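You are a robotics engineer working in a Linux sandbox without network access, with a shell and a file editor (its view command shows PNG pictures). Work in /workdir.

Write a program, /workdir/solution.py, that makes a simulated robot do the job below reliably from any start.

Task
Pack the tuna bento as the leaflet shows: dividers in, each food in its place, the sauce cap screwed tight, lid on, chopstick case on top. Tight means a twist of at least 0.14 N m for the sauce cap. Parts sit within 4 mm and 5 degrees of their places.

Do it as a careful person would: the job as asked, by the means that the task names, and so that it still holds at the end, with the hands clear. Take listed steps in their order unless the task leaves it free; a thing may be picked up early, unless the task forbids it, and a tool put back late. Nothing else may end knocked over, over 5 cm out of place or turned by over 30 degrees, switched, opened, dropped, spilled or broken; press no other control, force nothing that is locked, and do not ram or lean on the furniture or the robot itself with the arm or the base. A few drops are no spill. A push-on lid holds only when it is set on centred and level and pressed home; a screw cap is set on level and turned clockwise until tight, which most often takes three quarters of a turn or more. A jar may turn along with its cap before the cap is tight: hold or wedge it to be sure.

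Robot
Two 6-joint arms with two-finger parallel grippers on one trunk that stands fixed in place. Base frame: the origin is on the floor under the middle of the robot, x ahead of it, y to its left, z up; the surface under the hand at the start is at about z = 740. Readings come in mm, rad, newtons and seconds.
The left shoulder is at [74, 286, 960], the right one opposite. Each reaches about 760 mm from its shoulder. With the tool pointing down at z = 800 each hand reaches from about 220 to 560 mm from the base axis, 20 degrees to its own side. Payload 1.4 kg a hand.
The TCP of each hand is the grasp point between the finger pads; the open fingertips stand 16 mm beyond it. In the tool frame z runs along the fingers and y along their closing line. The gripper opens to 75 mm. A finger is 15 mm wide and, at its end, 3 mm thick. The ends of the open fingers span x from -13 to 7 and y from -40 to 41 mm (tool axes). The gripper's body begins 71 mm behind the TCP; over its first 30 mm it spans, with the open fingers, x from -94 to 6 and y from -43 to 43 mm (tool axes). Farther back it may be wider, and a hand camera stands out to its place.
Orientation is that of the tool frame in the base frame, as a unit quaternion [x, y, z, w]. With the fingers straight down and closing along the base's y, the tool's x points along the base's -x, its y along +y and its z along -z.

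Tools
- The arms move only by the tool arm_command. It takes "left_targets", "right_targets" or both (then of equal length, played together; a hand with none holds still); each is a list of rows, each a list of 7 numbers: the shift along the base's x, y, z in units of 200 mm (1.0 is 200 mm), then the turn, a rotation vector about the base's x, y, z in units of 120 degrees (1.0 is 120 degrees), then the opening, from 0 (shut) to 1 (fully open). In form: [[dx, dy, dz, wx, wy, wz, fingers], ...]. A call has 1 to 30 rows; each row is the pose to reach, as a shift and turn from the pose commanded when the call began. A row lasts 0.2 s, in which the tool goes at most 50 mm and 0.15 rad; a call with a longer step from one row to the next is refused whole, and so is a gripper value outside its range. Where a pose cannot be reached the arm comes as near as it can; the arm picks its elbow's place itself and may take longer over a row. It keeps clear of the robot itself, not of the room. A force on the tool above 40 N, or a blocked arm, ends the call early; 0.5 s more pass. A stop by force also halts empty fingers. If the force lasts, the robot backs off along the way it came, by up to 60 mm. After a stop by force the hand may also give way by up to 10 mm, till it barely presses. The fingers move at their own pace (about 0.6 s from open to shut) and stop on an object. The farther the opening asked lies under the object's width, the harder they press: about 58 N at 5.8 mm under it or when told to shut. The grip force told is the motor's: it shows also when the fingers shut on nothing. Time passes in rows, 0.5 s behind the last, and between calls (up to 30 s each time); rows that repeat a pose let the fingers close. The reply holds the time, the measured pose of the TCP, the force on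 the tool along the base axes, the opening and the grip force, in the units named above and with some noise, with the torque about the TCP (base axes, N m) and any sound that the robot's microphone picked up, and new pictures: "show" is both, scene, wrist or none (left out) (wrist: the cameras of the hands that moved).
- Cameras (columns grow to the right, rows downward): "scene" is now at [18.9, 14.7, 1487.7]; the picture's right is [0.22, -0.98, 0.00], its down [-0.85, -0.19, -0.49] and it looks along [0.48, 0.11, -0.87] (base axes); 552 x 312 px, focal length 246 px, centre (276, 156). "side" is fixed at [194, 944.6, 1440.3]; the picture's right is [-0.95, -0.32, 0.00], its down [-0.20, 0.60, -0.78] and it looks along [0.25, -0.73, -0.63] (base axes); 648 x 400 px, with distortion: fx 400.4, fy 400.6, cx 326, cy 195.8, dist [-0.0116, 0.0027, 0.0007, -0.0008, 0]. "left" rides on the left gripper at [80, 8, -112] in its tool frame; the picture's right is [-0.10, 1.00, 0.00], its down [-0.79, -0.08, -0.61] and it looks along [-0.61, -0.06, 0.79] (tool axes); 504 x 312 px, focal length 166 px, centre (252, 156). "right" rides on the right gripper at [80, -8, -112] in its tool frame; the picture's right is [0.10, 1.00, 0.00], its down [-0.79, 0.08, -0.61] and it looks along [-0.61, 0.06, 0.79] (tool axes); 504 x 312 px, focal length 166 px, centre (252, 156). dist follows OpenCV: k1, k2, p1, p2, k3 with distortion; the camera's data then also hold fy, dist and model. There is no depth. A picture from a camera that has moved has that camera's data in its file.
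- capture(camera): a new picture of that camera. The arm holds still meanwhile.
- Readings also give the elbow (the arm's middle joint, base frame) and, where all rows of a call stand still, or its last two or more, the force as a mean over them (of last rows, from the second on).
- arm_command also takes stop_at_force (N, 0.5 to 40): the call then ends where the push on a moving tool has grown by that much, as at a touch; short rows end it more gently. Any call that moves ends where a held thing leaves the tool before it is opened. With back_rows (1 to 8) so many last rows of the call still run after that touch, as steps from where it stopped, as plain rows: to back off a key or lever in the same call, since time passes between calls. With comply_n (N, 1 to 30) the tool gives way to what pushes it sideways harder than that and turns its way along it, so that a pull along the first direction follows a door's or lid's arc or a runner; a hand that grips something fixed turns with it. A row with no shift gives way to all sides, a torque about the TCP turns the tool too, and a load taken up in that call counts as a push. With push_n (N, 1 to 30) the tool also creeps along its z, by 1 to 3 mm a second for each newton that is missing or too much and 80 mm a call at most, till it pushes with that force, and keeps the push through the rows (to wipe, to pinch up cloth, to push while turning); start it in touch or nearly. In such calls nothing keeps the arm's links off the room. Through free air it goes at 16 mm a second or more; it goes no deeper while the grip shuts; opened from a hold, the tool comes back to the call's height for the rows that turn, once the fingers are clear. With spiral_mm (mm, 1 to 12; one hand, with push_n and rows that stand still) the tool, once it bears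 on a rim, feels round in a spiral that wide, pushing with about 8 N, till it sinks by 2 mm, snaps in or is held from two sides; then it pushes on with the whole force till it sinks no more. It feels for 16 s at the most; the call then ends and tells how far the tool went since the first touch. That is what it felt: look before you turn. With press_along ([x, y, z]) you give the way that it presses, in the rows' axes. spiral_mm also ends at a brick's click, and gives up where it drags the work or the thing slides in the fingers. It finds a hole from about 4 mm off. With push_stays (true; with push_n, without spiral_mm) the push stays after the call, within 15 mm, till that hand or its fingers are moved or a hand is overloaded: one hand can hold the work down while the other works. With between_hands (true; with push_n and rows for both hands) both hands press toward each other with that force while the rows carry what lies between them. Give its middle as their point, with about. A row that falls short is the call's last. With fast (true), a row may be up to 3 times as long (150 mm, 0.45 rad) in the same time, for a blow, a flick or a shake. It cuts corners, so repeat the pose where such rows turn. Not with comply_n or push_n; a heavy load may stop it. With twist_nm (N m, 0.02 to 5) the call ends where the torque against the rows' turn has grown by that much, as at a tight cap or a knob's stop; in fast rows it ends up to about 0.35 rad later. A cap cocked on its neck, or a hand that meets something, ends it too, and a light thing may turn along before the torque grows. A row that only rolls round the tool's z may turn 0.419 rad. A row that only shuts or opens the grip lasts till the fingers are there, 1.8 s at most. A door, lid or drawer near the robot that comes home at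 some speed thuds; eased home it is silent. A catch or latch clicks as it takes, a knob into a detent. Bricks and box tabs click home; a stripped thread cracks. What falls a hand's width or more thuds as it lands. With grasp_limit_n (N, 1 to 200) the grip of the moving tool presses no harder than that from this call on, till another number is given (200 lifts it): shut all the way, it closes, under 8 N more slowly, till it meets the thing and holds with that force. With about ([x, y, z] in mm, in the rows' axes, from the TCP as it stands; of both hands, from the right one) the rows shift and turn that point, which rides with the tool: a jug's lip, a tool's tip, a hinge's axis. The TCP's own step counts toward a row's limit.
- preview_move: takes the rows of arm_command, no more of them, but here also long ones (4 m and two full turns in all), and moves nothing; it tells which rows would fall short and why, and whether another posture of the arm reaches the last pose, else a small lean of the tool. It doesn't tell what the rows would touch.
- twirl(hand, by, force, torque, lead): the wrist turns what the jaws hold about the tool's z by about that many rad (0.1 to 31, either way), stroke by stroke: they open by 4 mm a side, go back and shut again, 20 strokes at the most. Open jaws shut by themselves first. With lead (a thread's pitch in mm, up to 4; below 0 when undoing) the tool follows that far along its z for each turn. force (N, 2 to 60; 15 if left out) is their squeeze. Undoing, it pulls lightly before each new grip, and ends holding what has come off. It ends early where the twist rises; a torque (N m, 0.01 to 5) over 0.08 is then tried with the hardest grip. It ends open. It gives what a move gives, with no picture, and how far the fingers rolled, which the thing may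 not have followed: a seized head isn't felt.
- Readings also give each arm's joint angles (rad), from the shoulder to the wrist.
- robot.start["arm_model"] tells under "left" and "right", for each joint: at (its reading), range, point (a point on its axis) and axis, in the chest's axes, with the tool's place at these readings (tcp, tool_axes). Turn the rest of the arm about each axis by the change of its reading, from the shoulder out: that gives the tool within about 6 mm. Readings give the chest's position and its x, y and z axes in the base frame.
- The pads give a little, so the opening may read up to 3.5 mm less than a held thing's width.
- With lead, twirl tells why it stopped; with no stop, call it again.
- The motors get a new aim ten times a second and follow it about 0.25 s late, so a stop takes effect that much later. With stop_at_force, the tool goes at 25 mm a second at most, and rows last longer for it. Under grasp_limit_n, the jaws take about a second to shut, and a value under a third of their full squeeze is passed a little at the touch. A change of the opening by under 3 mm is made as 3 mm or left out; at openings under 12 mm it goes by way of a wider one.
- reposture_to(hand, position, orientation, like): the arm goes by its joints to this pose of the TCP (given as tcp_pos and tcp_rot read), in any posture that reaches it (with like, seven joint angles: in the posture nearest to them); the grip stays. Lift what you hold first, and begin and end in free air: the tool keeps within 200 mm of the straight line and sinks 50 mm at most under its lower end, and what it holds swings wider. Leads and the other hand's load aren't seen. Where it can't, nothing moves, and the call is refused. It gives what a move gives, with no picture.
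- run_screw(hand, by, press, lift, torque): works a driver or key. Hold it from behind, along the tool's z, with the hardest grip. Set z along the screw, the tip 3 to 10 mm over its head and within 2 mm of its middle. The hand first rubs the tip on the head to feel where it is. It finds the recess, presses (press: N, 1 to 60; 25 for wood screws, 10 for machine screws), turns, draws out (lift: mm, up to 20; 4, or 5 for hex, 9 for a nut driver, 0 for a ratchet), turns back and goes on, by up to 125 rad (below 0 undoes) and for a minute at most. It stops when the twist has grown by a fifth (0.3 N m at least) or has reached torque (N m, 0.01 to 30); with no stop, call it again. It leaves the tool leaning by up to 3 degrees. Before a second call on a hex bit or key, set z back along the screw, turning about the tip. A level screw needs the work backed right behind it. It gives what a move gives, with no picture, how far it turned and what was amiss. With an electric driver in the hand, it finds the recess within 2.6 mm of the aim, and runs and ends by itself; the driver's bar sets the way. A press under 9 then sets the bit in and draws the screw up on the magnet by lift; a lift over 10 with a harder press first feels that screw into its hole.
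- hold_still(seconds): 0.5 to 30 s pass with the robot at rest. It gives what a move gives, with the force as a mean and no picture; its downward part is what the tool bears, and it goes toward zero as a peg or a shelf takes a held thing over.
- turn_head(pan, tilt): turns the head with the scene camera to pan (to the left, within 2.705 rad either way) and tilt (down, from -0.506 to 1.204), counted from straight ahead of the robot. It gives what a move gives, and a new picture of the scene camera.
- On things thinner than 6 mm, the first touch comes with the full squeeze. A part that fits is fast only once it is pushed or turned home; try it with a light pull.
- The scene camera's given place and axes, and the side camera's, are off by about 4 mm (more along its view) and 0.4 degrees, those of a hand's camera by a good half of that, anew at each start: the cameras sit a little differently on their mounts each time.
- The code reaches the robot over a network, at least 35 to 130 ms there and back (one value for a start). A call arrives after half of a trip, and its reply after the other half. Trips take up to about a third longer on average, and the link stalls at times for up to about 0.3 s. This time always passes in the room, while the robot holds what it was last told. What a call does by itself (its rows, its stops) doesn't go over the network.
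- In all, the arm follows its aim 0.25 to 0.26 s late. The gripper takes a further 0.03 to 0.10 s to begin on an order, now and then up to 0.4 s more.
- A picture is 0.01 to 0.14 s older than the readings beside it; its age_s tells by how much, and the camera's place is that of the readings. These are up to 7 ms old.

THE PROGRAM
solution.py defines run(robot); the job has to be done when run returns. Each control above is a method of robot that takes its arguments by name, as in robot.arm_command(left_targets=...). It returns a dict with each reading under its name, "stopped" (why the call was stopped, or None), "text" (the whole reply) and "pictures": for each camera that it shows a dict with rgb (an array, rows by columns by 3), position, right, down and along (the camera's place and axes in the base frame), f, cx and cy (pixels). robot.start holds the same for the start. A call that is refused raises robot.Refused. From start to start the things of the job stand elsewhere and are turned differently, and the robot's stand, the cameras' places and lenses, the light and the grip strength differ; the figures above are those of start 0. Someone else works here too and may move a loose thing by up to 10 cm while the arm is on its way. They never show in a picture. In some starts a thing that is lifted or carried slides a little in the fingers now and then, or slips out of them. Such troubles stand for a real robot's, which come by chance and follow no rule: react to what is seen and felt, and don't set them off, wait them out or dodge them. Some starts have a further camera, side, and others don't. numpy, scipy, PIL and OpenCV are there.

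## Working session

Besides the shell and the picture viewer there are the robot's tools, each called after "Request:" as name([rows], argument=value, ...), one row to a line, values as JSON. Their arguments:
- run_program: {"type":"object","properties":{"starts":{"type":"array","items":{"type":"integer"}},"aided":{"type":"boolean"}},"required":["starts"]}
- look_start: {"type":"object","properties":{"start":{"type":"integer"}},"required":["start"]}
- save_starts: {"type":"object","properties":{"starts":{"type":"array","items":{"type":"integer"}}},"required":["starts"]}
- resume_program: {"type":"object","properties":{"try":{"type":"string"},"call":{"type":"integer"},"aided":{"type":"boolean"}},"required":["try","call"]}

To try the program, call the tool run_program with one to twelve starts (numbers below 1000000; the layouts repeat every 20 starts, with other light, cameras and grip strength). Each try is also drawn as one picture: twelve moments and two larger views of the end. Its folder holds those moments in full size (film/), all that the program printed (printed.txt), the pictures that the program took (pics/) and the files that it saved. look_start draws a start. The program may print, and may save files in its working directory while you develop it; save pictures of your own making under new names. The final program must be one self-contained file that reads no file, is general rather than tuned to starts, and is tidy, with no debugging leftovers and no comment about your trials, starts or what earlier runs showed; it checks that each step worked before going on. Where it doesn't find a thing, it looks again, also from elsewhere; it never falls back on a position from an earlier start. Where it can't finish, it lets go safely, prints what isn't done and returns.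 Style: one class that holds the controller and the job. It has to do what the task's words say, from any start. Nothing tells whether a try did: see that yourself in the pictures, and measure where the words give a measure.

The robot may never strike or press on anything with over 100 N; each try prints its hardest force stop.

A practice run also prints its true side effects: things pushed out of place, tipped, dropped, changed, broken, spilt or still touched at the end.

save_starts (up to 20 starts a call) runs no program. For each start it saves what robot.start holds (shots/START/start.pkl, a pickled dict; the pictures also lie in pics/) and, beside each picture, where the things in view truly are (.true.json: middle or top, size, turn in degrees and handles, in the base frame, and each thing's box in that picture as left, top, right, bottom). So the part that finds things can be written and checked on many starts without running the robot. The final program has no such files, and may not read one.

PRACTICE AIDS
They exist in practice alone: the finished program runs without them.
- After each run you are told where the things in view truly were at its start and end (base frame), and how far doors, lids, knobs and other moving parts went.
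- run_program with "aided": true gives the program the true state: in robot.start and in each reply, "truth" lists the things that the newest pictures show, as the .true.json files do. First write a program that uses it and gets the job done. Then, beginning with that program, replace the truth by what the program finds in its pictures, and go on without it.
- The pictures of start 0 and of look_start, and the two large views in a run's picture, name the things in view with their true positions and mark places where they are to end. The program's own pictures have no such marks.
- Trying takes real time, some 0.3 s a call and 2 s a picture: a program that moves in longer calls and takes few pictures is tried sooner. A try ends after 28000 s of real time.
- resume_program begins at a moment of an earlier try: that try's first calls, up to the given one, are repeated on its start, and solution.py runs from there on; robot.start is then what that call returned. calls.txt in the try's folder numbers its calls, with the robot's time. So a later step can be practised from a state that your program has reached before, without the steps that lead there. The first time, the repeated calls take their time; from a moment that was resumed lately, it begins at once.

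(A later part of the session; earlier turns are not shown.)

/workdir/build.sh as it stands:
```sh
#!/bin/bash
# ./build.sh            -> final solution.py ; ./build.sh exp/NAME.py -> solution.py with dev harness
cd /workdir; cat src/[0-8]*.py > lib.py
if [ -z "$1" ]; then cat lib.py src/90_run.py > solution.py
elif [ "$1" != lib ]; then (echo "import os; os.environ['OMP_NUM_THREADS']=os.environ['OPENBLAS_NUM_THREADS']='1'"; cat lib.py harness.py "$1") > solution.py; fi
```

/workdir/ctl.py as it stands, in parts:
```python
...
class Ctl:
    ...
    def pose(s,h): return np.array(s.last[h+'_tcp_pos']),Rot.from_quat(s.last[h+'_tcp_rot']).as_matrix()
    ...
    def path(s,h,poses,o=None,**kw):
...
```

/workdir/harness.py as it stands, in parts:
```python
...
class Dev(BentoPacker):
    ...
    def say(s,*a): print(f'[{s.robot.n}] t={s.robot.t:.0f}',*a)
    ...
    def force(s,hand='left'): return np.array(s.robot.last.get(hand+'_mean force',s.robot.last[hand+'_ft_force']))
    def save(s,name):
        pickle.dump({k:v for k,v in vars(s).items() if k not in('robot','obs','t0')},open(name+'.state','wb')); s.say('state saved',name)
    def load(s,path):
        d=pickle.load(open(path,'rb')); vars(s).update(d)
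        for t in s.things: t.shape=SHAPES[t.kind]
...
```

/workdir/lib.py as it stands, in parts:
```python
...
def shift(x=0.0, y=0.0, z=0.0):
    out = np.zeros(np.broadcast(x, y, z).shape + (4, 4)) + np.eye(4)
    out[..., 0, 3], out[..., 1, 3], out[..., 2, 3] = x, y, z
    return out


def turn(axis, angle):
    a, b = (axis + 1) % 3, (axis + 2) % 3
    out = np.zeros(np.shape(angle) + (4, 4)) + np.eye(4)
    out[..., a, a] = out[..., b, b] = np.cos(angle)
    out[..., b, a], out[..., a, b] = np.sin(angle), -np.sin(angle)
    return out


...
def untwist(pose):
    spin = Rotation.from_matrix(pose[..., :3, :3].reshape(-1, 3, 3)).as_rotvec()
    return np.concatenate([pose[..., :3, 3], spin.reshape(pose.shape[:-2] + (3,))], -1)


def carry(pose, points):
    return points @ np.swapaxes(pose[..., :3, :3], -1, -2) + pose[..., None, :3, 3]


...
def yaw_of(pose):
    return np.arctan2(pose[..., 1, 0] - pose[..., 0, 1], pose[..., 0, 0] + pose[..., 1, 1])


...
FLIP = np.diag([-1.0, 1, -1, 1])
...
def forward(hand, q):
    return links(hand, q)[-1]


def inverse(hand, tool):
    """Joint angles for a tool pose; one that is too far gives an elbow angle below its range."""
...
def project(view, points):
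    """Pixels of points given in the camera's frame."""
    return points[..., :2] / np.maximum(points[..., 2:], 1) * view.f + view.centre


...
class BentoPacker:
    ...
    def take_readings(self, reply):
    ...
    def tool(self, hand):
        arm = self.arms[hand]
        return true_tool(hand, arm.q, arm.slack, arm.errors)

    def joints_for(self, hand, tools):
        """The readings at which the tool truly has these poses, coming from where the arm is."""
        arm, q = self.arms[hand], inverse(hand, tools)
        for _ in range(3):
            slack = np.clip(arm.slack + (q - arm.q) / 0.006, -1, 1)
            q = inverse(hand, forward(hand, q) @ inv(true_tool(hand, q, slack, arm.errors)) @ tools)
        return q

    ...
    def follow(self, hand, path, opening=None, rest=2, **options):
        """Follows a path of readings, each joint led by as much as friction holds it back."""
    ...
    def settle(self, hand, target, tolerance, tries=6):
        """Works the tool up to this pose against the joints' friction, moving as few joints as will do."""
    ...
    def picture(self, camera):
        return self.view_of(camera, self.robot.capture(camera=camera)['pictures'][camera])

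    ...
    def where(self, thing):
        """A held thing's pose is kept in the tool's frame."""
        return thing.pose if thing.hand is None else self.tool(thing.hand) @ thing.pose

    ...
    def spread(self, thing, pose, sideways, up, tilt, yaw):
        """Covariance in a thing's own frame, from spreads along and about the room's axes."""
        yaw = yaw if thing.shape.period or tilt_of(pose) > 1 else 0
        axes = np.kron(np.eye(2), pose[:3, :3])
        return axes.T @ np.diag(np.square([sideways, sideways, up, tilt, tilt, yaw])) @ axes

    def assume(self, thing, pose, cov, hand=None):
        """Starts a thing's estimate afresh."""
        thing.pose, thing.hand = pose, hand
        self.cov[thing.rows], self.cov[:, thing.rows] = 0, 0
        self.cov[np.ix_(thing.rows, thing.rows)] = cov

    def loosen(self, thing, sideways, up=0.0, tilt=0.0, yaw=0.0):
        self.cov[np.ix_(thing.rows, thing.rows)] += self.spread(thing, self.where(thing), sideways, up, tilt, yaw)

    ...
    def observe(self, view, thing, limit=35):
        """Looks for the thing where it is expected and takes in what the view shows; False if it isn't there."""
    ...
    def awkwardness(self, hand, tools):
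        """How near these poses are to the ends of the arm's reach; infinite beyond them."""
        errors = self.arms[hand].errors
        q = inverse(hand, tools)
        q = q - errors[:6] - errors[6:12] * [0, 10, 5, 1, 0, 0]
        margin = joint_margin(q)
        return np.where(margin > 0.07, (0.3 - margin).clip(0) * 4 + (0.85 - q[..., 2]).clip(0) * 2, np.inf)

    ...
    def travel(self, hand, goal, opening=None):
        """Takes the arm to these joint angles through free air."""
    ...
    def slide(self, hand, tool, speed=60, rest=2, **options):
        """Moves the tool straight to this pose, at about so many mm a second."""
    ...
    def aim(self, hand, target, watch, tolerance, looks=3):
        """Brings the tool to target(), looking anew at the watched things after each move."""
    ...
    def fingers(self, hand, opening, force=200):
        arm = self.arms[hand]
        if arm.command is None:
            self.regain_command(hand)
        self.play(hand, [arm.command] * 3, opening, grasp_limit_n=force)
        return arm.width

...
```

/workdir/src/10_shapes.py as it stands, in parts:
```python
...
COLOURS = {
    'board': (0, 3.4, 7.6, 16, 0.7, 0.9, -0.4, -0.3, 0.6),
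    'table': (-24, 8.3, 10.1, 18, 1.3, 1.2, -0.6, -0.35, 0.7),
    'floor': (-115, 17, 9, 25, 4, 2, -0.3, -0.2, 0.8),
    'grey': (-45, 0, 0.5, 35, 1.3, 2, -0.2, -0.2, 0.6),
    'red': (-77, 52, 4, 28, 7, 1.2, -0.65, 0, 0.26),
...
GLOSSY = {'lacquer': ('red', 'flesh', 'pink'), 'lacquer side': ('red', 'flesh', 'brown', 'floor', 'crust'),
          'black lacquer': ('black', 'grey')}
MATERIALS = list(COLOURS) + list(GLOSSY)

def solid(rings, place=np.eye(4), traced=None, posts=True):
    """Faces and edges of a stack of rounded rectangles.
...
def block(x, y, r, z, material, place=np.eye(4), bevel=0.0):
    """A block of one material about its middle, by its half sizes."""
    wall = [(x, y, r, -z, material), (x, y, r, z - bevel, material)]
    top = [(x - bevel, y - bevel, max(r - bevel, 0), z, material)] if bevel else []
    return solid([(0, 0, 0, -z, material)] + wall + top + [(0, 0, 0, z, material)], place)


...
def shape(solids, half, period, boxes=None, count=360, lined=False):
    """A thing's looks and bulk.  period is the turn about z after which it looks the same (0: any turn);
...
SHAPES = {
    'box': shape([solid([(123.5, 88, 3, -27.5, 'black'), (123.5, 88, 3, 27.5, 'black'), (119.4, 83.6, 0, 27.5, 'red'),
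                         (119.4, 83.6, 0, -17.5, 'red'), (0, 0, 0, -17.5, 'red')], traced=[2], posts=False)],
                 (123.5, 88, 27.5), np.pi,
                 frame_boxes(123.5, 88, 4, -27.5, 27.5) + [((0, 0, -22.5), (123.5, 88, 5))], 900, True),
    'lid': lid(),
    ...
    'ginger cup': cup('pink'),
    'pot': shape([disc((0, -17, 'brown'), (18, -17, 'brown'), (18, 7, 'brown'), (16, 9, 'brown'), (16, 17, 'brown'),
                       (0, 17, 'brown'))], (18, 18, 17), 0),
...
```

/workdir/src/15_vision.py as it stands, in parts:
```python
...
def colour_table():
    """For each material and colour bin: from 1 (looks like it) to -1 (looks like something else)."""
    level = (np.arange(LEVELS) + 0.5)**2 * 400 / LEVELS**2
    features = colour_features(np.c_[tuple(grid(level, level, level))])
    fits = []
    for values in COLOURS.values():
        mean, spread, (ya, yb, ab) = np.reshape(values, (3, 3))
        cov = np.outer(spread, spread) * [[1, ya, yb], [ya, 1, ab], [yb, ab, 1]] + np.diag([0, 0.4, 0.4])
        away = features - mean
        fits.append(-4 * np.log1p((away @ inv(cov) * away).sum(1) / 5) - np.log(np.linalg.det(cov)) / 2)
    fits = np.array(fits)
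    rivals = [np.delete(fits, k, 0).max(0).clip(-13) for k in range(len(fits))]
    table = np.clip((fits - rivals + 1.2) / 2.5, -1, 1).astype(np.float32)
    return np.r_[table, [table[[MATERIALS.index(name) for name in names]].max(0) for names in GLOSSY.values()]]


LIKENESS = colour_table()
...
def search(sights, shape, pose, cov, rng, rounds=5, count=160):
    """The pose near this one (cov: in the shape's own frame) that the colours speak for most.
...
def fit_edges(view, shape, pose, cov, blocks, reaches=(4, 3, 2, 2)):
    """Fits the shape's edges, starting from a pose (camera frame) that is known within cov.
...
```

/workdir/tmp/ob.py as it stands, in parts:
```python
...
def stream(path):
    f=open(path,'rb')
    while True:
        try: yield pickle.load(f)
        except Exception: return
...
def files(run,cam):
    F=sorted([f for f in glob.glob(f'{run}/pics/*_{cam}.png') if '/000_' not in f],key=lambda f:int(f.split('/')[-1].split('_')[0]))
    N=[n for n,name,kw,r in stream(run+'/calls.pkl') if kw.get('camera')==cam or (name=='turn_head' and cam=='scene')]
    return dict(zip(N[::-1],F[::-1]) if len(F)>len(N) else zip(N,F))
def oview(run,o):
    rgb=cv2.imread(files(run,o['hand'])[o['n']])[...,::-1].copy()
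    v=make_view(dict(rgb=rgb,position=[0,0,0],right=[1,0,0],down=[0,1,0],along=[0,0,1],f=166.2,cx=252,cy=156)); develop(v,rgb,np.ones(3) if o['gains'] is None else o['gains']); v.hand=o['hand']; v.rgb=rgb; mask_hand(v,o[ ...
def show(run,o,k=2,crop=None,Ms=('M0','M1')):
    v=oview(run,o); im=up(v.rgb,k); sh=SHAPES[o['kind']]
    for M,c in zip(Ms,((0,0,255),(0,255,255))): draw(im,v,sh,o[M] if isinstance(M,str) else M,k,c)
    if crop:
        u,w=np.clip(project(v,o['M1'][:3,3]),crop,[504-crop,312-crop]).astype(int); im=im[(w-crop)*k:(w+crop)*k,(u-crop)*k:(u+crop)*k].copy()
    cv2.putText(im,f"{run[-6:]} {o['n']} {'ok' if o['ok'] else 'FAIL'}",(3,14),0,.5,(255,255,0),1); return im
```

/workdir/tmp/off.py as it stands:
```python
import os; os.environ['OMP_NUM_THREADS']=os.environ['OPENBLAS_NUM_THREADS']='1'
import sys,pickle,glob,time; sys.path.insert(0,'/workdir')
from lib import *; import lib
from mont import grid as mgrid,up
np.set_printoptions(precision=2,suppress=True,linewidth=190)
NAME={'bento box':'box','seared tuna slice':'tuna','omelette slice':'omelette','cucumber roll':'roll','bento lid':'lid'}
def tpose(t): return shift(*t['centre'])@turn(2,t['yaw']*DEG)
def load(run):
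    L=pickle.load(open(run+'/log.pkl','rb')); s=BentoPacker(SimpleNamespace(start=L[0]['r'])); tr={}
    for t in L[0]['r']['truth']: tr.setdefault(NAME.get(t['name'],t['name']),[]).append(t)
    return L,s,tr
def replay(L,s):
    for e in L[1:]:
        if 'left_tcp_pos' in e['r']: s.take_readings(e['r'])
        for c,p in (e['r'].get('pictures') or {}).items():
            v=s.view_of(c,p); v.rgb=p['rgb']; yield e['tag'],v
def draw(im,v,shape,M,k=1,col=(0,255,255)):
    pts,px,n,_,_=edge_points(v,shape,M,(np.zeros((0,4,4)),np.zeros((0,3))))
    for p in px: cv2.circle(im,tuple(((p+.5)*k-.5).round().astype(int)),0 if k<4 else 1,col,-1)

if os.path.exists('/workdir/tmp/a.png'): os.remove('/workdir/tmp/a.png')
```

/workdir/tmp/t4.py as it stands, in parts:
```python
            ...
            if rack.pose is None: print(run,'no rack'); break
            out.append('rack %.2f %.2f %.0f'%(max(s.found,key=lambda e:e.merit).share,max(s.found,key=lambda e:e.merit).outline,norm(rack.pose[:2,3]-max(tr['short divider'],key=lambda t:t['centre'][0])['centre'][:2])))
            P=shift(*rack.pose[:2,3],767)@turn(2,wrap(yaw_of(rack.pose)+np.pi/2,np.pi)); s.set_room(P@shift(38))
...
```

View /workdir/tmp/a.png

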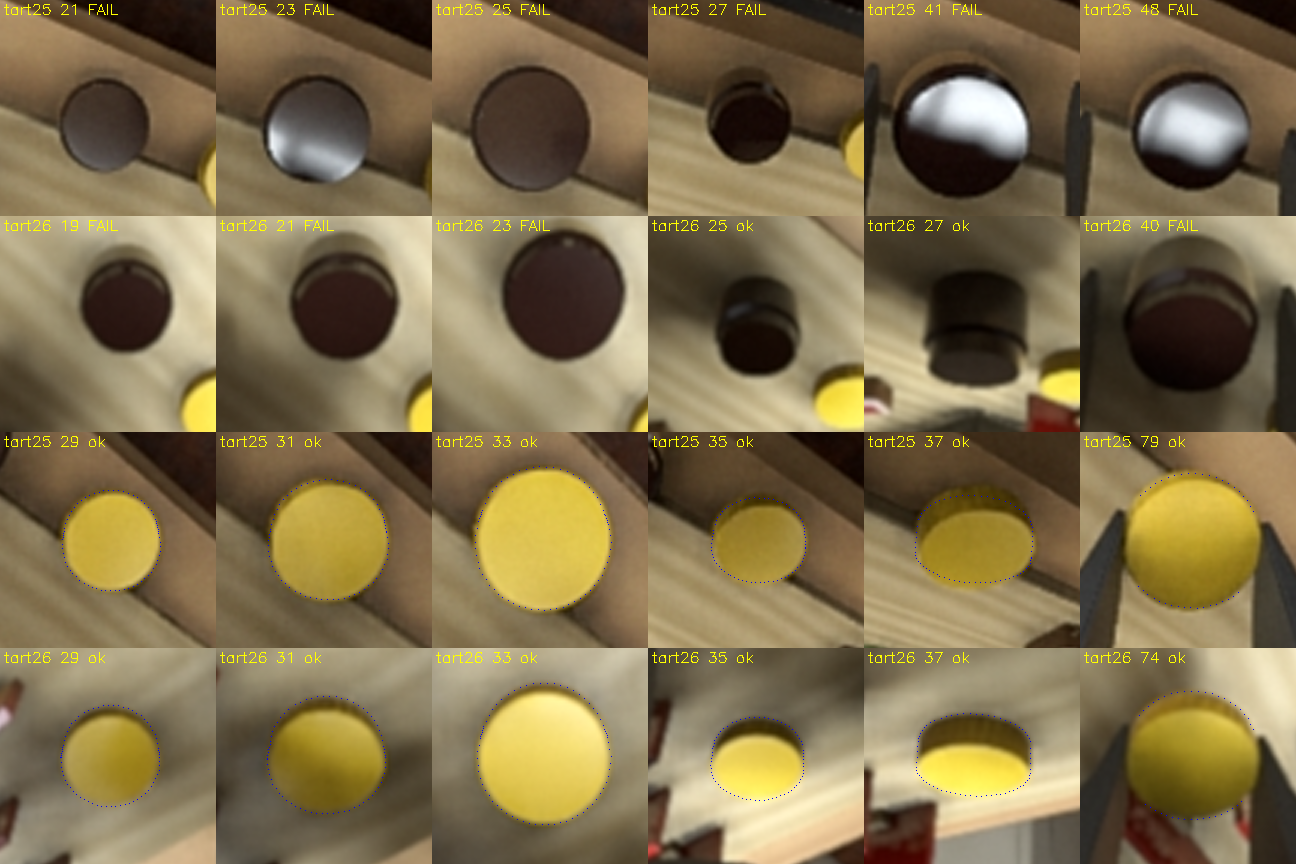

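```bash
cd /workdir; cat > tmp/t6.py <<'E'
from ob import *
from scipy.optimize import least_squares
run='runs/017_start26'
def circ(P,r,z): a=np.linspace(0,6.283,90); return carry(P,np.c_[r*np.cos(a),r*np.sin(a),0*a+z])
O=[o for o in stream(run+'/obs.pkl') if o['kind']=='pot'][:7]
xy=np.array(eval(sys.argv[1])); rings=eval(sys.argv[2]); ims=[]; k=6
for o in O[1:]:
    v=oview(run,o); rgb=(255*(v.rgb/255.)**.6).astype(np.uint8); im=up(rgb,k); M=inv(o['cam'])@shift(*xy,750)
    for r,z in rings:
        for p in project(v,circ(M,r,z)): cv2.circle(im,tuple(((p+.5)*k-.5).round().astype(int)),1,(0,255,255),-1)
    c=34; u,w=np.clip(project(v,(M@shift(z=18))[:3,3]),c,[504-c,312-c]).astype(int); ims.append(im[(w-c)*k:(w+c)*k,(u-c)*k:(u+c)*k].copy())
mgrid(ims,3)
E
python tmp/t6.py "(371.5,-62)" "[(18,0),(18,24),(16,33)]"
```

```text
(no output)
```

View /workdir/tmp/a.png

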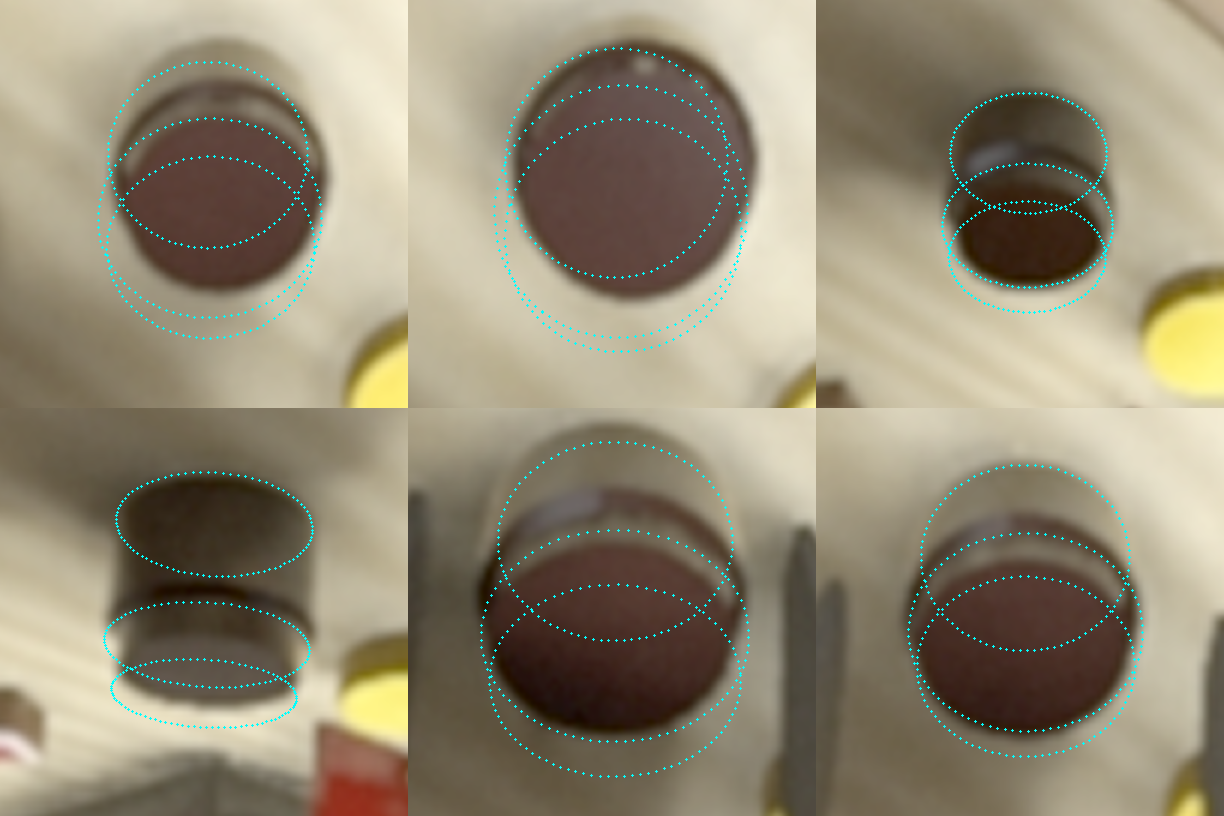

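```bash
cd /workdir; cat > tmp/t7.py <<'E'
from ob import *
from scipy.optimize import minimize
run='runs/017_start26'
def fit(kind,x0,rings,sel):
    O=[o for o in stream(run+'/obs.pkl') if o['kind']==kind]; O=[O[i] for i in sel]; V=[oview(run,o) for o in O]
    a=np.linspace(0,6.283,72,endpoint=False); d=np.c_[np.cos(a),np.sin(a),0*a]
    def score(p,e):
        tot=0
        for k,(o,v) in enumerate(zip(O,V)):
            M=inv(o['cam'])@shift(p[0],p[1],750); eye=inv(M)[:3,3]; off=p[len(x0)+2*k:][:2]
            for r,z,full in rings(p):
                m=full|(d[:,:2]@eye[:2]>r+5)
                if not m.any(): continue
                px=[(project(v,carry(M,d[m]*(r+s)+[0,0,z]))+off).astype(np.float32)[None] for s in(-e,e)]
                c=[cv2.remap(np.sqrt(v.rgb.astype(np.float32)),q[...,0],q[...,1],cv2.INTER_CUBIC) for q in px]
                tot+=np.sqrt(norm(c[0]-c[1],axis=-1)+.1).sum()
            tot-=3*off@off
        return -tot
    p=np.r_[x0,np.zeros(2*len(O))]
    for e in(2,1.2,.7,.7): p=minimize(score,p,args=(e,),method='Powell',options=dict(direc=.5*np.eye(len(p)))).x
    print(kind,p); return p
fit('pot',[371.5,-62,18,20,16,28.5],lambda p:[(p[2],0,False),(p[2],p[3],False),(p[4],p[5],True)],range(7))
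fit('cap',[382,10.4,19.3,10],lambda p:[(p[2],0,False),(p[2],p[3],True)],range(6))
E
python tmp/t7.py; python - <<'E'
import sys; sys.path.insert(0,'tmp')
from ob import *
for n,name,kw,r in stream('runs/017_start26/calls.pkl'):
    if 54<n<72 and name=='arm_command': print(n,np.array(r['right_tcp_pos']),np.array(r['right_ft_force']),np.array(r['right_joint angles'])[[0,1,3,4,5,6]]*1000)
E
```

```text
pot [368.83 -63.64  17.41  19.46  15.49  28.99   1.21  -1.88   1.29  -1.95   1.58  -2.48  -0.11   0.58   0.03   1.39  -1.01  -0.69  -0.83   1.82]
cap [382.93   9.19  19.35   9.5   -0.37  -0.13  -0.44   0.02  -0.5    0.24  -0.26  -0.71  -0.13  -1.67   1.52  -1.01]
55 [386.2  28.2 768.2] [0.5 0.  4.6] [ 794. 1037. 1110.  909. 1548. -143.]
57 [385.9  29.1 768.4] [4.2 2.9 5. ] [ 794. 1037. 1110.  908. 1543. -143.]
58 [385.8  29.2 768.2] [1.7 1.6 6.1] [ 794. 1037. 1110.  908. 1543. -143.]
59 [385.9  29.3 768.2] [2.7 1.5 6.3] [ 794. 1037. 1110.  908. 1543. -141.]
60 [385.8  29.1 768.1] [-1.1 -1.4  4.7] [ 794. 1035. 1112.  906. 1543. -141.]
61 [385.7  29.1 768.1] [-3.4 -4.5  6.5] [ 794. 1035. 1112.  906. 1543. -141.]
62 [386.   29.4 768.2] [3.2 1.5 5.7] [ 794. 1037. 1110.  906. 1545. -140.]
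64 [385.8  29.3 768.2] [ 0.6 -1.4  4.3] [ 794. 1037. 1112.  906. 1545. -140.]
65 [386.   29.4 768.1] [ 1.2 -0.7  5.6] [ 794. 1037. 1112.  906. 1545. -143.]
66 [385.9  29.2 768. ] [-3.4 -4.   5.1] [ 794. 1035. 1112.  904. 1545. -143.]
67 [386.1  29.3 768. ] [ 0.1 -0.8  6.6] [ 794. 1037. 1112.  904. 1543. -143.]
68 [386.3  29.5 768. ] [2.  1.6 7.1] [ 794. 1037. 1110.  904. 1543. -143.]
69 [386.2  29.4 767.9] [ 0.  -1.6  6.6] [ 794. 1037. 1112.  904. 1543. -143.]
71 [387.1  30.1 767.9] [ 0.9 -0.6  6.3] [ 794. 1035. 1112.  899. 1543. -147.]
```

```bash
cd /workdir; python - <<'E'
p='src/10_shapes.py'; s=open(p).read()
s=s.replace("""'black lacquer': ('black', 'grey')}
MATERIALS = list(COLOURS) + list(GLOSSY)""","""'black lacquer': ('black', 'grey'), 'sauce': ('brown', 'black', 'grey', 'floor')}
MATERIALS = list(COLOURS) + list(GLOSSY) + ['mirror']""")
a=s.index("    'pot': shape("); b=s.index("    'case'")
s=s[:a]+"""    'pot': shape([solid([(r, r, r, z, material) for r, z, material in (
        (0, -14.5, 'sauce'), (17.8, -14.5, 'mirror'), (17.8, 5, 'sauce'), (15.8, 5.5, 'mirror'), (15.8, 14.5, 'sauce'),
        (0, 14.5, 'sauce'))], traced=[1, 2, 4])], (18, 18, 14.5), 0),
    'cap': shape([block(19.4, 19.4, 19.4, 4.8, 'yellow')], (19.4, 19.4, 4.8), 0),
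"""+s[b:]
open(p,'w').write(s)
p='src/15_vision.py'; s=open(p).read()
s=s.replace("""    return np.r_[table, [table[[MATERIALS.index(name) for name in names]].max(0) for names in GLOSSY.values()]]
""","""    glossy = [table[[MATERIALS.index(name) for name in names]].max(0) for names in GLOSSY.values()]
    return np.r_[table, glossy, [0.5 * glossy[-1].clip(0)]]
""")
open(p,'w').write(s)
E
./build.sh lib; cat > tmp/t8.py <<'E'
from ob import *
ims=[]; rng=np.random.default_rng(0)
for run,P in (('runs/017_start25',None),('runs/017_start26',None)):
    for o in [o for o in stream(run+'/obs.pkl') if o['kind']=='pot'][:6]:
        v=oview(run,o); sh=SHAPES['pot']; M=o['M0']; cov=np.diag(np.square([6,6,2,.1,.1,1e-4])); 
        st,_,share=search([(v,np.eye(4),o['blocks'])],sh,M,cov,rng,5)
        seen,info,found=fit_edges(v,sh,st,np.diag(np.square([3,3,3,.1,.1,1e-4])),o['blocks'],(3,2,2))
        o['M1']=st; o['ok']=share>.2 and found>.3; im=show(run,o,3,36,(st,seen)); cv2.putText(im,'%.2f %.2f'%(share,found),(3,205),0,.5,(255,255,0),1); ims.append(im)
mgrid(ims,6)
E
python tmp/t8.py
```

```text
(no output)
```

View /workdir/tmp/a.png

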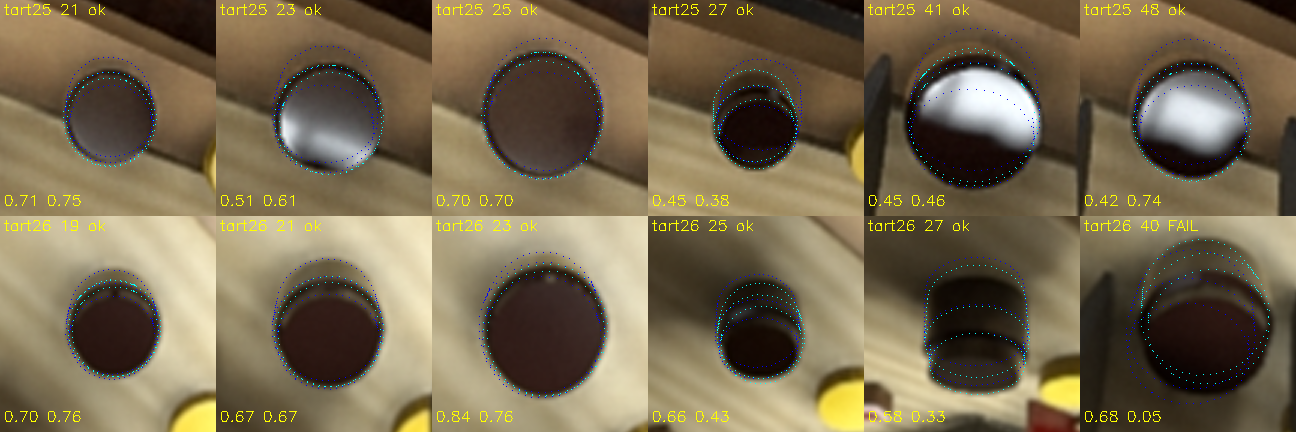

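```bash
cd /workdir; python - <<'E'
p='src/10_shapes.py'; s=open(p).read()
s=s.replace("""'sauce': ('brown', 'black', 'grey', 'floor')}
MATERIALS = list(COLOURS) + list(GLOSSY) + ['mirror']""","""'dark gloss': ('brown', 'black', 'floor'), 'glare': ('grey', 'white')}
MATERIALS = list(COLOURS) + list(GLOSSY) + ['sauce', 'mirror']""")
s=s.replace("(15.8, 5.5, 'mirror')","(15.8, 5.5, 'sauce')").replace("traced=[1, 2, 4]","traced=[2, 4]")
open(p,'w').write(s)
p='src/15_vision.py'; s=open(p).read()
s=s.replace("""    return np.r_[table, glossy, [0.5 * glossy[-1].clip(0)]]
""","""    dark, glare = glossy[-2:]
    return np.r_[table, glossy, [np.maximum(dark, np.minimum(glare, 0.2)), 0.3 * dark.clip(0)]]
""")
open(p,'w').write(s)
E
./build.sh lib; cat >> tmp/t8.py <<'E'
for run in ('runs/017_start25','runs/017_start26'):
    for o in [o for o in stream(run+'/obs.pkl') if o['kind']=='pot'][:6]:
        v=oview(run,o); L=LIKENESS[MATERIALS.index('sauce'),v.bins].reshape(312,504); im=up(np.repeat(((L+1)*127).astype(np.uint8)[...,None],3,2),3); c=36
        u,w=np.clip(project(v,o['M0'][:3,3]),c,[504-c,312-c]).astype(int); ims.append(im[(w-c)*3:(w+c)*3,(u-c)*3:(u+c)*3].copy())
mgrid(ims,6)
E
python tmp/t8.py
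```

```text
(no output)
```

View /workdir/tmp/a.png

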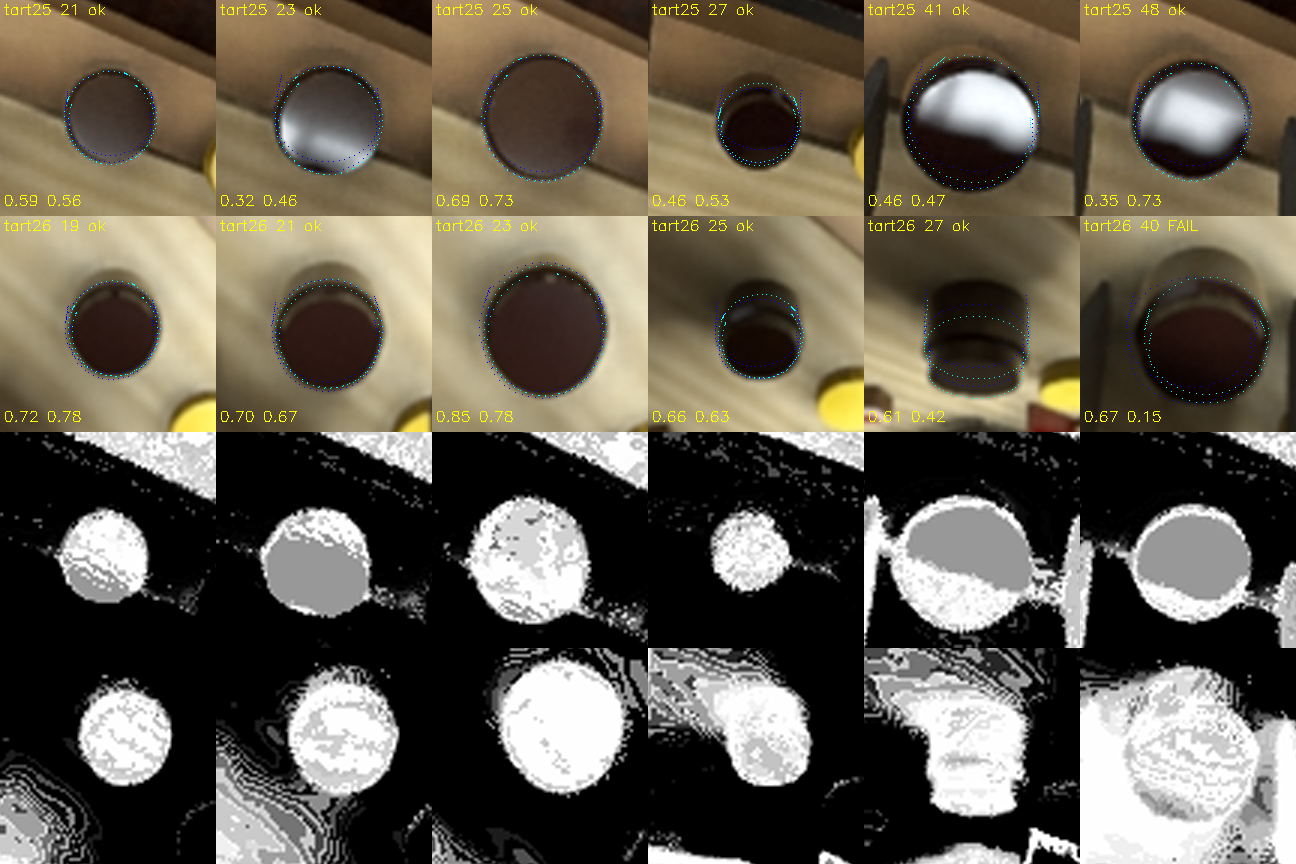

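```bash
cd /workdir; sed -i "s/'dark gloss': ('brown', 'black', 'floor'), 'glare': ('grey', 'white')/'dark gloss': ('brown', 'floor'), 'glare': ('black', 'grey', 'white')/" src/10_shapes.py; sed -i 's/np.minimum(glare, 0.2)/np.minimum(glare, 0.1)/' src/15_vision.py; ./build.sh lib; sed -i "s/ims.append(im)$/ims.append(im); print('%.2f %.2f'%(share,found),end=' | ')/" tmp/t8.py; python tmp/t8.py
cat > exp/e3.py <<'E'
TOL=(.7,.7,2.5,.012,.012,.1)
def experiment(s):
    s.load('/workdir/runs/017_start26/cap.state'); h='right'; s.take_readings(s.robot.start); s.quiet=False; pot,cap=s.pot,s.cap; arm=s.arms[h]
    P=shift(369,-63.6,764.5); s.assume(pot,P,s.spread(pot,P,4,.7,.003,0)); s.loosen(cap,1,1.5)
    s.observe(s.picture(h),cap)
    A=np.arange(0,6.28,.1); T=shift(*pot.pose[:3,3])@turn(2,A)@shift(z=40)@FLIP; ok=np.isfinite(s.awkwardness(h,T)); q5=inverse(h,T)[:,5]; a=A[np.where(ok,q5,-9).argmax()]; 
    d=untwist(inv(forward(h,arm.q))@forward(h,arm.q+[0,0,0,0,0,.1])); s.say('j5 +0.1 gives',d)
    a=A[np.where(ok,q5*np.sign(d[5]),9).argmin()]
    at=lambda z,b=0:shift(*pot.pose[:3,3])@shift(z=14.5+4.8+z)@turn(2,a-b)@FLIP@shift(*-cap.pose[:3,3])
    s.travel(h,s.joints_for(h,at(45))); s.aim(h,lambda:at(45),[pot,cap],np.array(TOL)*2); s.slide(h,at(18),30); s.aim(h,lambda:at(18),[pot,cap],TOL)
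    s.fingers(h,0,58)
    for z in(10,4,0,-4,-8,-12,-16,-20):
        s.slide(h,at(z),15); s.say(z,untwist(inv(at(0))@s.tool(h))*U,s.force(h))
    s.picture(h); s.save('on')
    for b in np.arange(.3,3.4,.3):
        s.follow(h,s.joints_for(h,at(-20,np.array([b-.15,b])))); s.say(round(b,1),untwist(inv(at(0,b))@s.tool(h))*U,s.force(h),np.round(s.robot.last[h+'_torque'],2).tolist())
    s.picture(h); s.slide(h,at(-5,b),15); s.fingers(h,52); s.slide(h,at(40,b),30); s.picture(h)
E
./build.sh exp/e3.py
```

```text
0.58 0.58 | 0.27 0.45 | 0.67 0.74 | 0.46 0.59 | 0.41 0.46 | 0.27 0.72 | 0.69 0.75 | 0.68 0.66 | 0.83 0.78 | 0.52 0.50 | 0.45 0.30 | 0.60 0.35 | 
```

Request:
resume_program(try="017_start26", call=73, aided=true)

```text
start 26: the program ran to its end; ended at 168 s after 35 calls; force stops 0; side effects: none; picture: runs/018_start26/film.png
truly, at the start (base frame, mm): bento box middle [565.0, 139.0, 777.0], turned -91.0 degrees; long divider middle [438.0, 140.0, 767.0], turned -91.0 degrees; bento lid middle [603.0, 518.0, 761.0], turned 32.0 degrees; short divider middle [400.0, 140.0, 767.0], turned -91.0 degrees; short divider middle [362.0, 141.0, 767.0], turned -91.0 degrees; rice ball middle [677.0, -285.0, 760.0], turned -68.0 degrees; omelette slice middle [496.0, -279.0, 761.0], turned -54.0 degrees; cucumber roll middle [488.0, -116.0, 762.0], turned -118.0 degrees; rice ball middle [694.0, 53.0, 754.0], turned 68.0 degrees; omelette slice middle [603.0, -273.0, 761.0], turned 148.0 degrees; cucumber roll middle [309.0, -259.0, 755.0], turned 85.0 degrees; seared tuna slice middle [501.0, -53.0, 758.0], turned -125.0 degrees; seared tuna slice middle [614.0, -195.0, 758.0], turned 66.0 degrees; seared tuna slice middle [546.0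, -171.0, 758.0], turned -4.0 degrees; bean cup middle [358.0, -192.0, 763.0], turned -67.0 degrees; ginger cup middle [400.0, -262.0, 763.0], turned -169.0 degrees
truly, at the end (base frame, mm): bento box middle [565.0, 139.0, 777.0], turned -91.0 degrees; long divider middle [440.0, 140.0, 767.0], turned -91.0 degrees; bento lid middle [603.0, 518.0, 761.0], turned 32.0 degrees; short divider middle [400.0, 141.0, 767.0], turned -90.0 degrees; short divider middle [362.0, 141.0, 767.0], turned -91.0 degrees; rice ball middle [678.0, -285.0, 760.0], turned -69.0 degrees; omelette slice middle [497.0, -279.0, 761.0], turned -54.0 degrees; cucumber roll middle [488.0, -116.0, 762.0], turned -118.0 degrees; rice ball middle [694.0, 53.0, 754.0], turned 68.0 degrees; omelette slice middle [603.0, -273.0, 761.0], turned 148.0 degrees; cucumber roll middle [309.0, -259.0, 755.0], turned 85.0 degrees; seared tuna slice middle [501.0, -53.0, 758.0], turned -125.0 degrees; seared tuna slice middle [614.0, -195.0, 758.0], turned 66.0 degrees; seared tuna slice middle [546.0, -171.0, 758.0], turned -4.0 degrees; bean cup middle [358.0, -192.0, 763.0], turned -67.0 degrees; ginger cup middle [400.0, -262.0, 763.0], turned -169.0 degrees
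[1] t=117  see cap held [-0.3 -0.4  0.7  0.1 -0.3  0. ]
[1] t=117 j5 +0.1 gives [-0.2 -4.4 -0.   0.   0.  -0.1]
[3] t=124  see pot  [ 2.5  0.5  1.1  0.1 -0.  -0.1]
[3] t=124  see cap held [-0.4 -0.5  0.3  0.8 -0.6 -0. ]
[5] t=125  see pot  [ 0.8 -0.3  1.1 -0.   0.1 -0.1]
[5] t=125  see cap held [-0.2 -0.2  0.1  0.4 -0.4 -0. ]
[9] t=130  see pot  FAILED
[9] t=130  see cap held [-0.1 -0.1  0.1  0.2 -0.3 -0. ]
[11] t=133 10 [ 0.1  2.1 -8.4 -0.5  0.  -0.3] [-0.2 -0.1  2.6]
[12] t=134 4 [ 0.2  1.7 -3.4 -0.6  0.  -0.2] [0.3 0.4 2.8]
[13] t=136 0 [ 0.6  0.5  0.2 -0.2  0.1 -0.2] [0.  0.4 2.9]
[14] t=137 -4 [ 0.7  0.2  0.6 -0.2  0.1 -0.1] [0.6 1.7 6.8]
[15] t=138 -8 [ 0.6 -0.2  1.1 -0.2  0.1  0.1] [-0.5  0.3  8.5]
[16] t=140 -12 [ 0.9 -0.2  1.4  0.   0.3  0.1] [-0.3  0.2 10.5]
[17] t=141 -16 [ 1.1 -0.2  2.  -0.1  0.3  0.2] [-1.7 -0.8 11.6]
[18] t=142 -20 [ 1.2 -0.4  2.4 -0.1  0.3  0.2] [-3.  -1.5 13.4]
[19] t=142 state saved on
[20] t=144 0.3 [ 1.2 -0.3  2.  -0.1  0.8 -0.2] [-5.2 -4.7 11.3] [-0.01, 0.25, 0.05]
[21] t=146 0.6 [-0.5  0.2  2.7 -0.1  0.8 -0.5] [-6.3 -3.5 11.4] [-0.06, 0.12, 0.1]
[22] t=148 0.9 [-0.4  0.6  4.7  0.2  0.8 -0.9] [-6.1 -2.7  9.2] [-0.15, 0.12, 0.04]
[23] t=149 1.2 [-0.4  0.8  5.2  0.3  0.9 -0.6] [-5.5 -3.2  9.7] [-0.1, 0.14, 0.07]
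[24] t=151 1.5 [ 0.8  0.2  5.   0.5  0.5 -0.5] [-5.  -2.5  9.3] [-0.16, 0.24, 0.09]
[25] t=153 1.8 [ 1.  -0.2  5.1  0.6  0.  -0.6] [-5.6 -3.   8.3] [-0.14, 0.12, 0.06]
[26] t=155 2.1 [ 0.6 -0.5  5.1  0.4  0.1 -0.5] [-3.8 -2.4  8. ] [-0.1, 0.05, 0.09]
[27] t=156 2.4 [-0.1 -0.6  4.5  0.2  0.1 -0.6] [5.  3.6 6.2] [-0.22, 0.19, 0.1]
[28] t=158 2.7 [-0.8 -0.1  4.4  0.1  0.  -0.7] [5.2 2.5 6. ] [-0.16, 0.15, 0.09]
[29] t=160 3.0 [-0.8  0.2  4.6 -0.2 -0.  -0.6] [5.1 2.8 5.4] [-0.18, 0.2, 0.1]
[30] t=162 3.3 [-0.5  0.7  4.6 -0.6  0.1 -0.5] [4.  1.4 6.5] [-0.14, 0.12, 0.09]
[35] t=168 end; real 87 cpu 1
```

```bash
cd /workdir; python - <<'E'
import sys; sys.path.insert(0,'tmp')
from ob import *
F=files('runs/018_start26','right'); print(list(F)); ims=[up(cv2.imread(F[n])[50:200,172:332,::-1].copy(),2) for n in sorted(F)]
mgrid(ims,4)
E
ls runs/018_start26 runs/018_start26/film
```

```text
[1, 3, 5, 9, 19, 31, 35]
runs/018_start26:
calls.pkl
calls.txt
film
film.png
obs.pkl
on.state
pics
printed.txt
solution.py

runs/018_start26/film:
00_0s.png
01_12s.png
02_32s.png
03_43s.png
04_58s.png
05_75s.png
06_92s.png
07_103s.png
08_115s.png
09_131s.png
10_155s.png
11_168s.png
```

View /workdir/tmp/a.png

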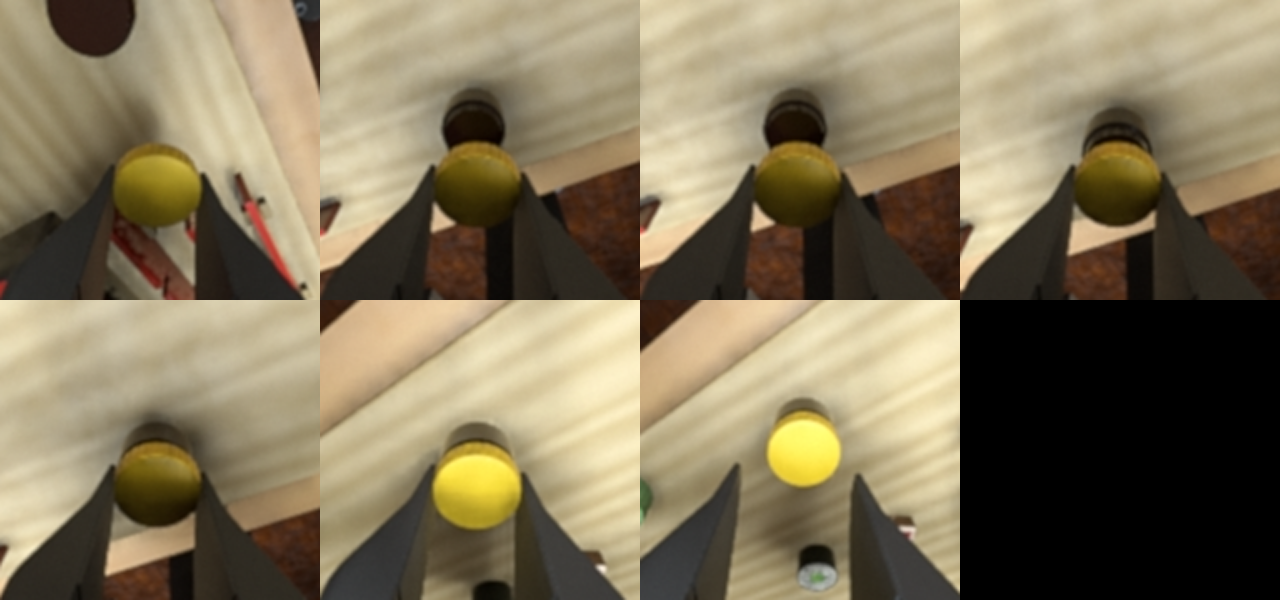

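```bash
cd /workdir; sed -n '72,76p;90,94p' runs/018_start26/calls.txt | cut -c1-120; cat > exp/e4.py <<'E'
TOL=(.7,.7,2.5,.012,.012,.1)
def experiment(s):
    s.load('/workdir/runs/018_start26/on.state'); h='right'; s.take_readings(s.robot.start); s.quiet=False; pot,cap=s.pot,s.cap; arm=s.arms[h]
    a=yaw_of(s.tool(h)@FLIP)
    at=lambda z,b=0:shift(*pot.pose[:3,3])@shift(z=14.5+4.8+z)@turn(2,a-b)@FLIP@shift(*-cap.pose[:3,3])
    def stroke(z,**k):
        for b in np.arange(.5,3.3,.5):
            r=s.follow(h,s.joints_for(h,at(z,np.linspace(b-.5,b,5)[1:])),**k); s.say(round(b,1),untwist(inv(at(0,b))@s.tool(h))*U,s.force(h),np.round(s.robot.last[h+'_torque'],2).tolist(),round(arm.command[5]-arm.q[5],3) if r else s.robot.last['text'][-300:])
            if not r: break
        return b
    def back(b):
        s.slide(h,at(-3,b),30); s.fingers(h,50); s.slide(h,at(15,b),30); s.follow(h,s.joints_for(h,at(15,np.linspace(b,0,22)[1:]))); s.slide(h,at(-3),30); s.settle(h,at(-3),TOL); s.say('width',s.fingers(h,0,58))
    for k in range(3):
        s.slide(h,at(-45),40); s.say('pressed',s.force(h)); b=stroke(-45); back(b)
    s.slide(h,at(30),30); s.picture(h); s.say('free'); stroke(30)
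E
./build.sh exp/e4.py
```

```text
72 115.1 s capture
73 117.4 s arm_command
74 117.5 s capture
75 124.2 s arm_command
76 124.2 s capture
90 140.9 s arm_command
91 142.3 s arm_command
92 142.3 s capture
93 144.1 s arm_command
94 145.9 s arm_command
```

Request:
resume_program(try="018_start26", call=91, aided=true)

```text
start 26: the program ran to its end; ended at 253 s after 53 calls; force stops 0; side effects: bento cap is still touched; picture: runs/019_start26/film.png
truly, at the start (base frame, mm): bento box middle [565.0, 139.0, 777.0], turned -91.0 degrees; long divider middle [438.0, 140.0, 767.0], turned -91.0 degrees; bento lid middle [603.0, 518.0, 761.0], turned 32.0 degrees; short divider middle [400.0, 140.0, 767.0], turned -91.0 degrees; short divider middle [362.0, 141.0, 767.0], turned -91.0 degrees; rice ball middle [677.0, -285.0, 760.0], turned -68.0 degrees; omelette slice middle [496.0, -279.0, 761.0], turned -54.0 degrees; cucumber roll middle [488.0, -116.0, 762.0], turned -118.0 degrees; rice ball middle [694.0, 53.0, 754.0], turned 68.0 degrees; omelette slice middle [603.0, -273.0, 761.0], turned 148.0 degrees; cucumber roll middle [309.0, -259.0, 755.0], turned 85.0 degrees; seared tuna slice middle [501.0, -53.0, 758.0], turned -125.0 degrees; seared tuna slice middle [614.0, -195.0, 758.0], turned 66.0 degrees; seared tuna slice middle [546.0, -171.0, 758.0], turned -4.0 degrees; bean cup middle [358.0, -192.0, 763.0], turned -67.0 degrees; ginger cup middle [400.0, -262.0, 763.0], turned -169.0 degrees
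truly, at the end (base frame, mm): bento box middle [566.0, 139.0, 777.0], turned -91.0 degrees; long divider middle [440.0, 140.0, 767.0], turned -91.0 degrees; bento lid middle [603.0, 518.0, 761.0], turned 32.0 degrees; short divider middle [401.0, 141.0, 767.0], turned -90.0 degrees; short divider middle [363.0, 141.0, 767.0], turned -91.0 degrees; rice ball middle [678.0, -285.0, 760.0], turned -69.0 degrees; omelette slice middle [497.0, -279.0, 761.0], turned -54.0 degrees; cucumber roll middle [488.0, -115.0, 762.0], turned -118.0 degrees; rice ball middle [694.0, 53.0, 754.0], turned 68.0 degrees; omelette slice middle [603.0, -273.0, 761.0], turned 148.0 degrees; cucumber roll middle [309.0, -259.0, 755.0], turned 85.0 degrees; seared tuna slice middle [501.0, -53.0, 758.0], turned -125.0 degrees; seared tuna slice middle [614.0, -195.0, 758.0], turned 66.0 degrees; seared tuna slice middle [546.0, -171.0, 758.0], turned -4.0 degrees; bean cup middle [358.0, -192.0, 763.0], turned -67.0 degrees; ginger cup middle [400.0, -262.0, 763.0], turned -169.0 degrees
[1] t=144 pressed [-6.1 -2.9 27.6]
[2] t=146 0.5 [ 2.1 -0.6  4.8 -0.1  2.1 -0.6] [-7.8 -4.2 23.4] [0.05, 0.47, 0.12] -0.014
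[3] t=148 1.0 [-0.7  0.4  6.2  0.5  1.7 -1. ] [-7.8 -2.5 20.8] [-0.21, -0.04, 0.07] -0.017
[4] t=149 1.5 [-0.4  0.4  7.2  0.7  1.  -0.9] [-4.7 -1.  19.7] [-0.38, 0.41, 0.06] -0.02
[5] t=151 2.0 [-0.3  0.9  7.6  0.2  0.5 -0.6] [-4.4 -2.2 19.5] [-0.33, 0.27, 0.1] -0.019
[6] t=153 2.5 [-0.4  1.   6.7 -0.7  0.1 -0.6] [ 3.   2.  14.9] [-0.43, 0.3, 0.14] -0.026
[7] t=155 3.0 [-0.2  1.7  7.1 -0.7  0.3 -0.8] [ 2.   0.3 17.1] [-0.4, 0.28, 0.1] -0.029
[15] t=175 width 37.8
[16] t=176 pressed [-7.  -3.1 24.8]
[17] t=178 0.5 [-0.4 -1.7 11.5  0.1  1.2 -0.2] [-6.9 -3.2 20.4] [-0.14, 0.42, 0.07] -0.009
[18] t=180 1.0 [-2.6 -1.7 12.   0.8  0.8 -0.9] [-5.8 -1.3 18.4] [-0.29, 0.45, 0.07] -0.019
[19] t=182 1.5 [-3.2 -1.8 12.2  1.1 -0.1 -0.9] [-4.8 -1.9 17.3] [-0.33, 0.35, 0.11] -0.022
[20] t=184 2.0 [-4.6 -1.4 12.4  0.6 -0.4 -0.9] [-3.4 -3.1 16.6] [-0.26, 0.31, 0.13] -0.028
[21] t=186 2.5 [-5.2  0.1 11.4 -0.4 -0.8 -0.8] [ 4.3  1.7 13.4] [-0.28, 0.31, 0.11] -0.031
[22] t=187 3.0 [-4.9  1.2 11.8 -1.2 -0.1 -0.7] [ 3.2  0.1 14.4] [-0.39, 0.26, 0.14] -0.037
[29] t=206 width 38.1
[30] t=208 pressed [-4.8 -1.5 24.9]
[31] t=210 0.5 [ 0.3 -1.3  8.7  0.4  1.   0. ] [-5.4 -3.3 21.3] [-0.09, 0.54, 0.08] -0.007
[32] t=212 1.0 [-2.  -1.7  8.6  0.6  0.6 -0.4] [-5.8 -2.8 20. ] [-0.11, 0.46, 0.12] -0.012
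[33] t=214 1.5 [-2.7 -1.2  9.3  0.7 -0.2 -0.6] [-4.3 -1.9 18.5] [-0.32, 0.4, 0.1] -0.02
[34] t=216 2.0 [-3.2 -0.6  9.7  0.1 -0.5 -0.4] [-4.  -3.1 18.1] [-0.22, 0.23, 0.11] -0.021
[35] t=217 2.5 [-3.7  0.5  8.7 -0.6 -0.8 -0.7] [ 3.   0.8 14.6] [-0.32, 0.15, 0.12] -0.028
[36] t=219 3.0 [-3.2  2.2  9.  -0.9  0.  -0.6] [ 2.9  0.1 15.2] [-0.49, 0.29, 0.1] -0.03
[45] t=240 width 37.8
[47] t=242 free
[48] t=244 0.5 [  2.2   3.2 -26.7  -0.6   0.2  -0.2] [-4.4 -5.1 -0.2] [0.08, 0.01, 0.06] -0.019
[49] t=246 1.0 [  2.9   1.2 -26.4  -0.4   0.3  -0.2] [-5.6 -4.8 -0.3] [0.04, -0.07, 0.07] -0.019
[50] t=248 1.5 [  1.8  -0.2 -25.9  -0.1   0.2  -0.2] [-6.  -4.4 -0.4] [0.05, -0.01, 0.05] -0.019
[51] t=249 2.0 [  1.4  -0.2 -25.8   0.    0.4  -0.3] [-5.7 -3.7 -0.2] [0.03, -0.06, 0.04] -0.018
[52] t=251 2.5 [  0.7  -1.1 -26.9   0.2   0.2  -0.2] [ 6.4  4.9 -1.5] [-0.07, -0.01, 0.08] -0.018
[53] t=253 3.0 [  0.5  -1.2 -27.    0.5   0.3  -0.5] [ 5.5  4.4 -1.5] [-0.08, 0.04, 0.08] -0.021
[53] t=253 end; real 140 cpu 1
```

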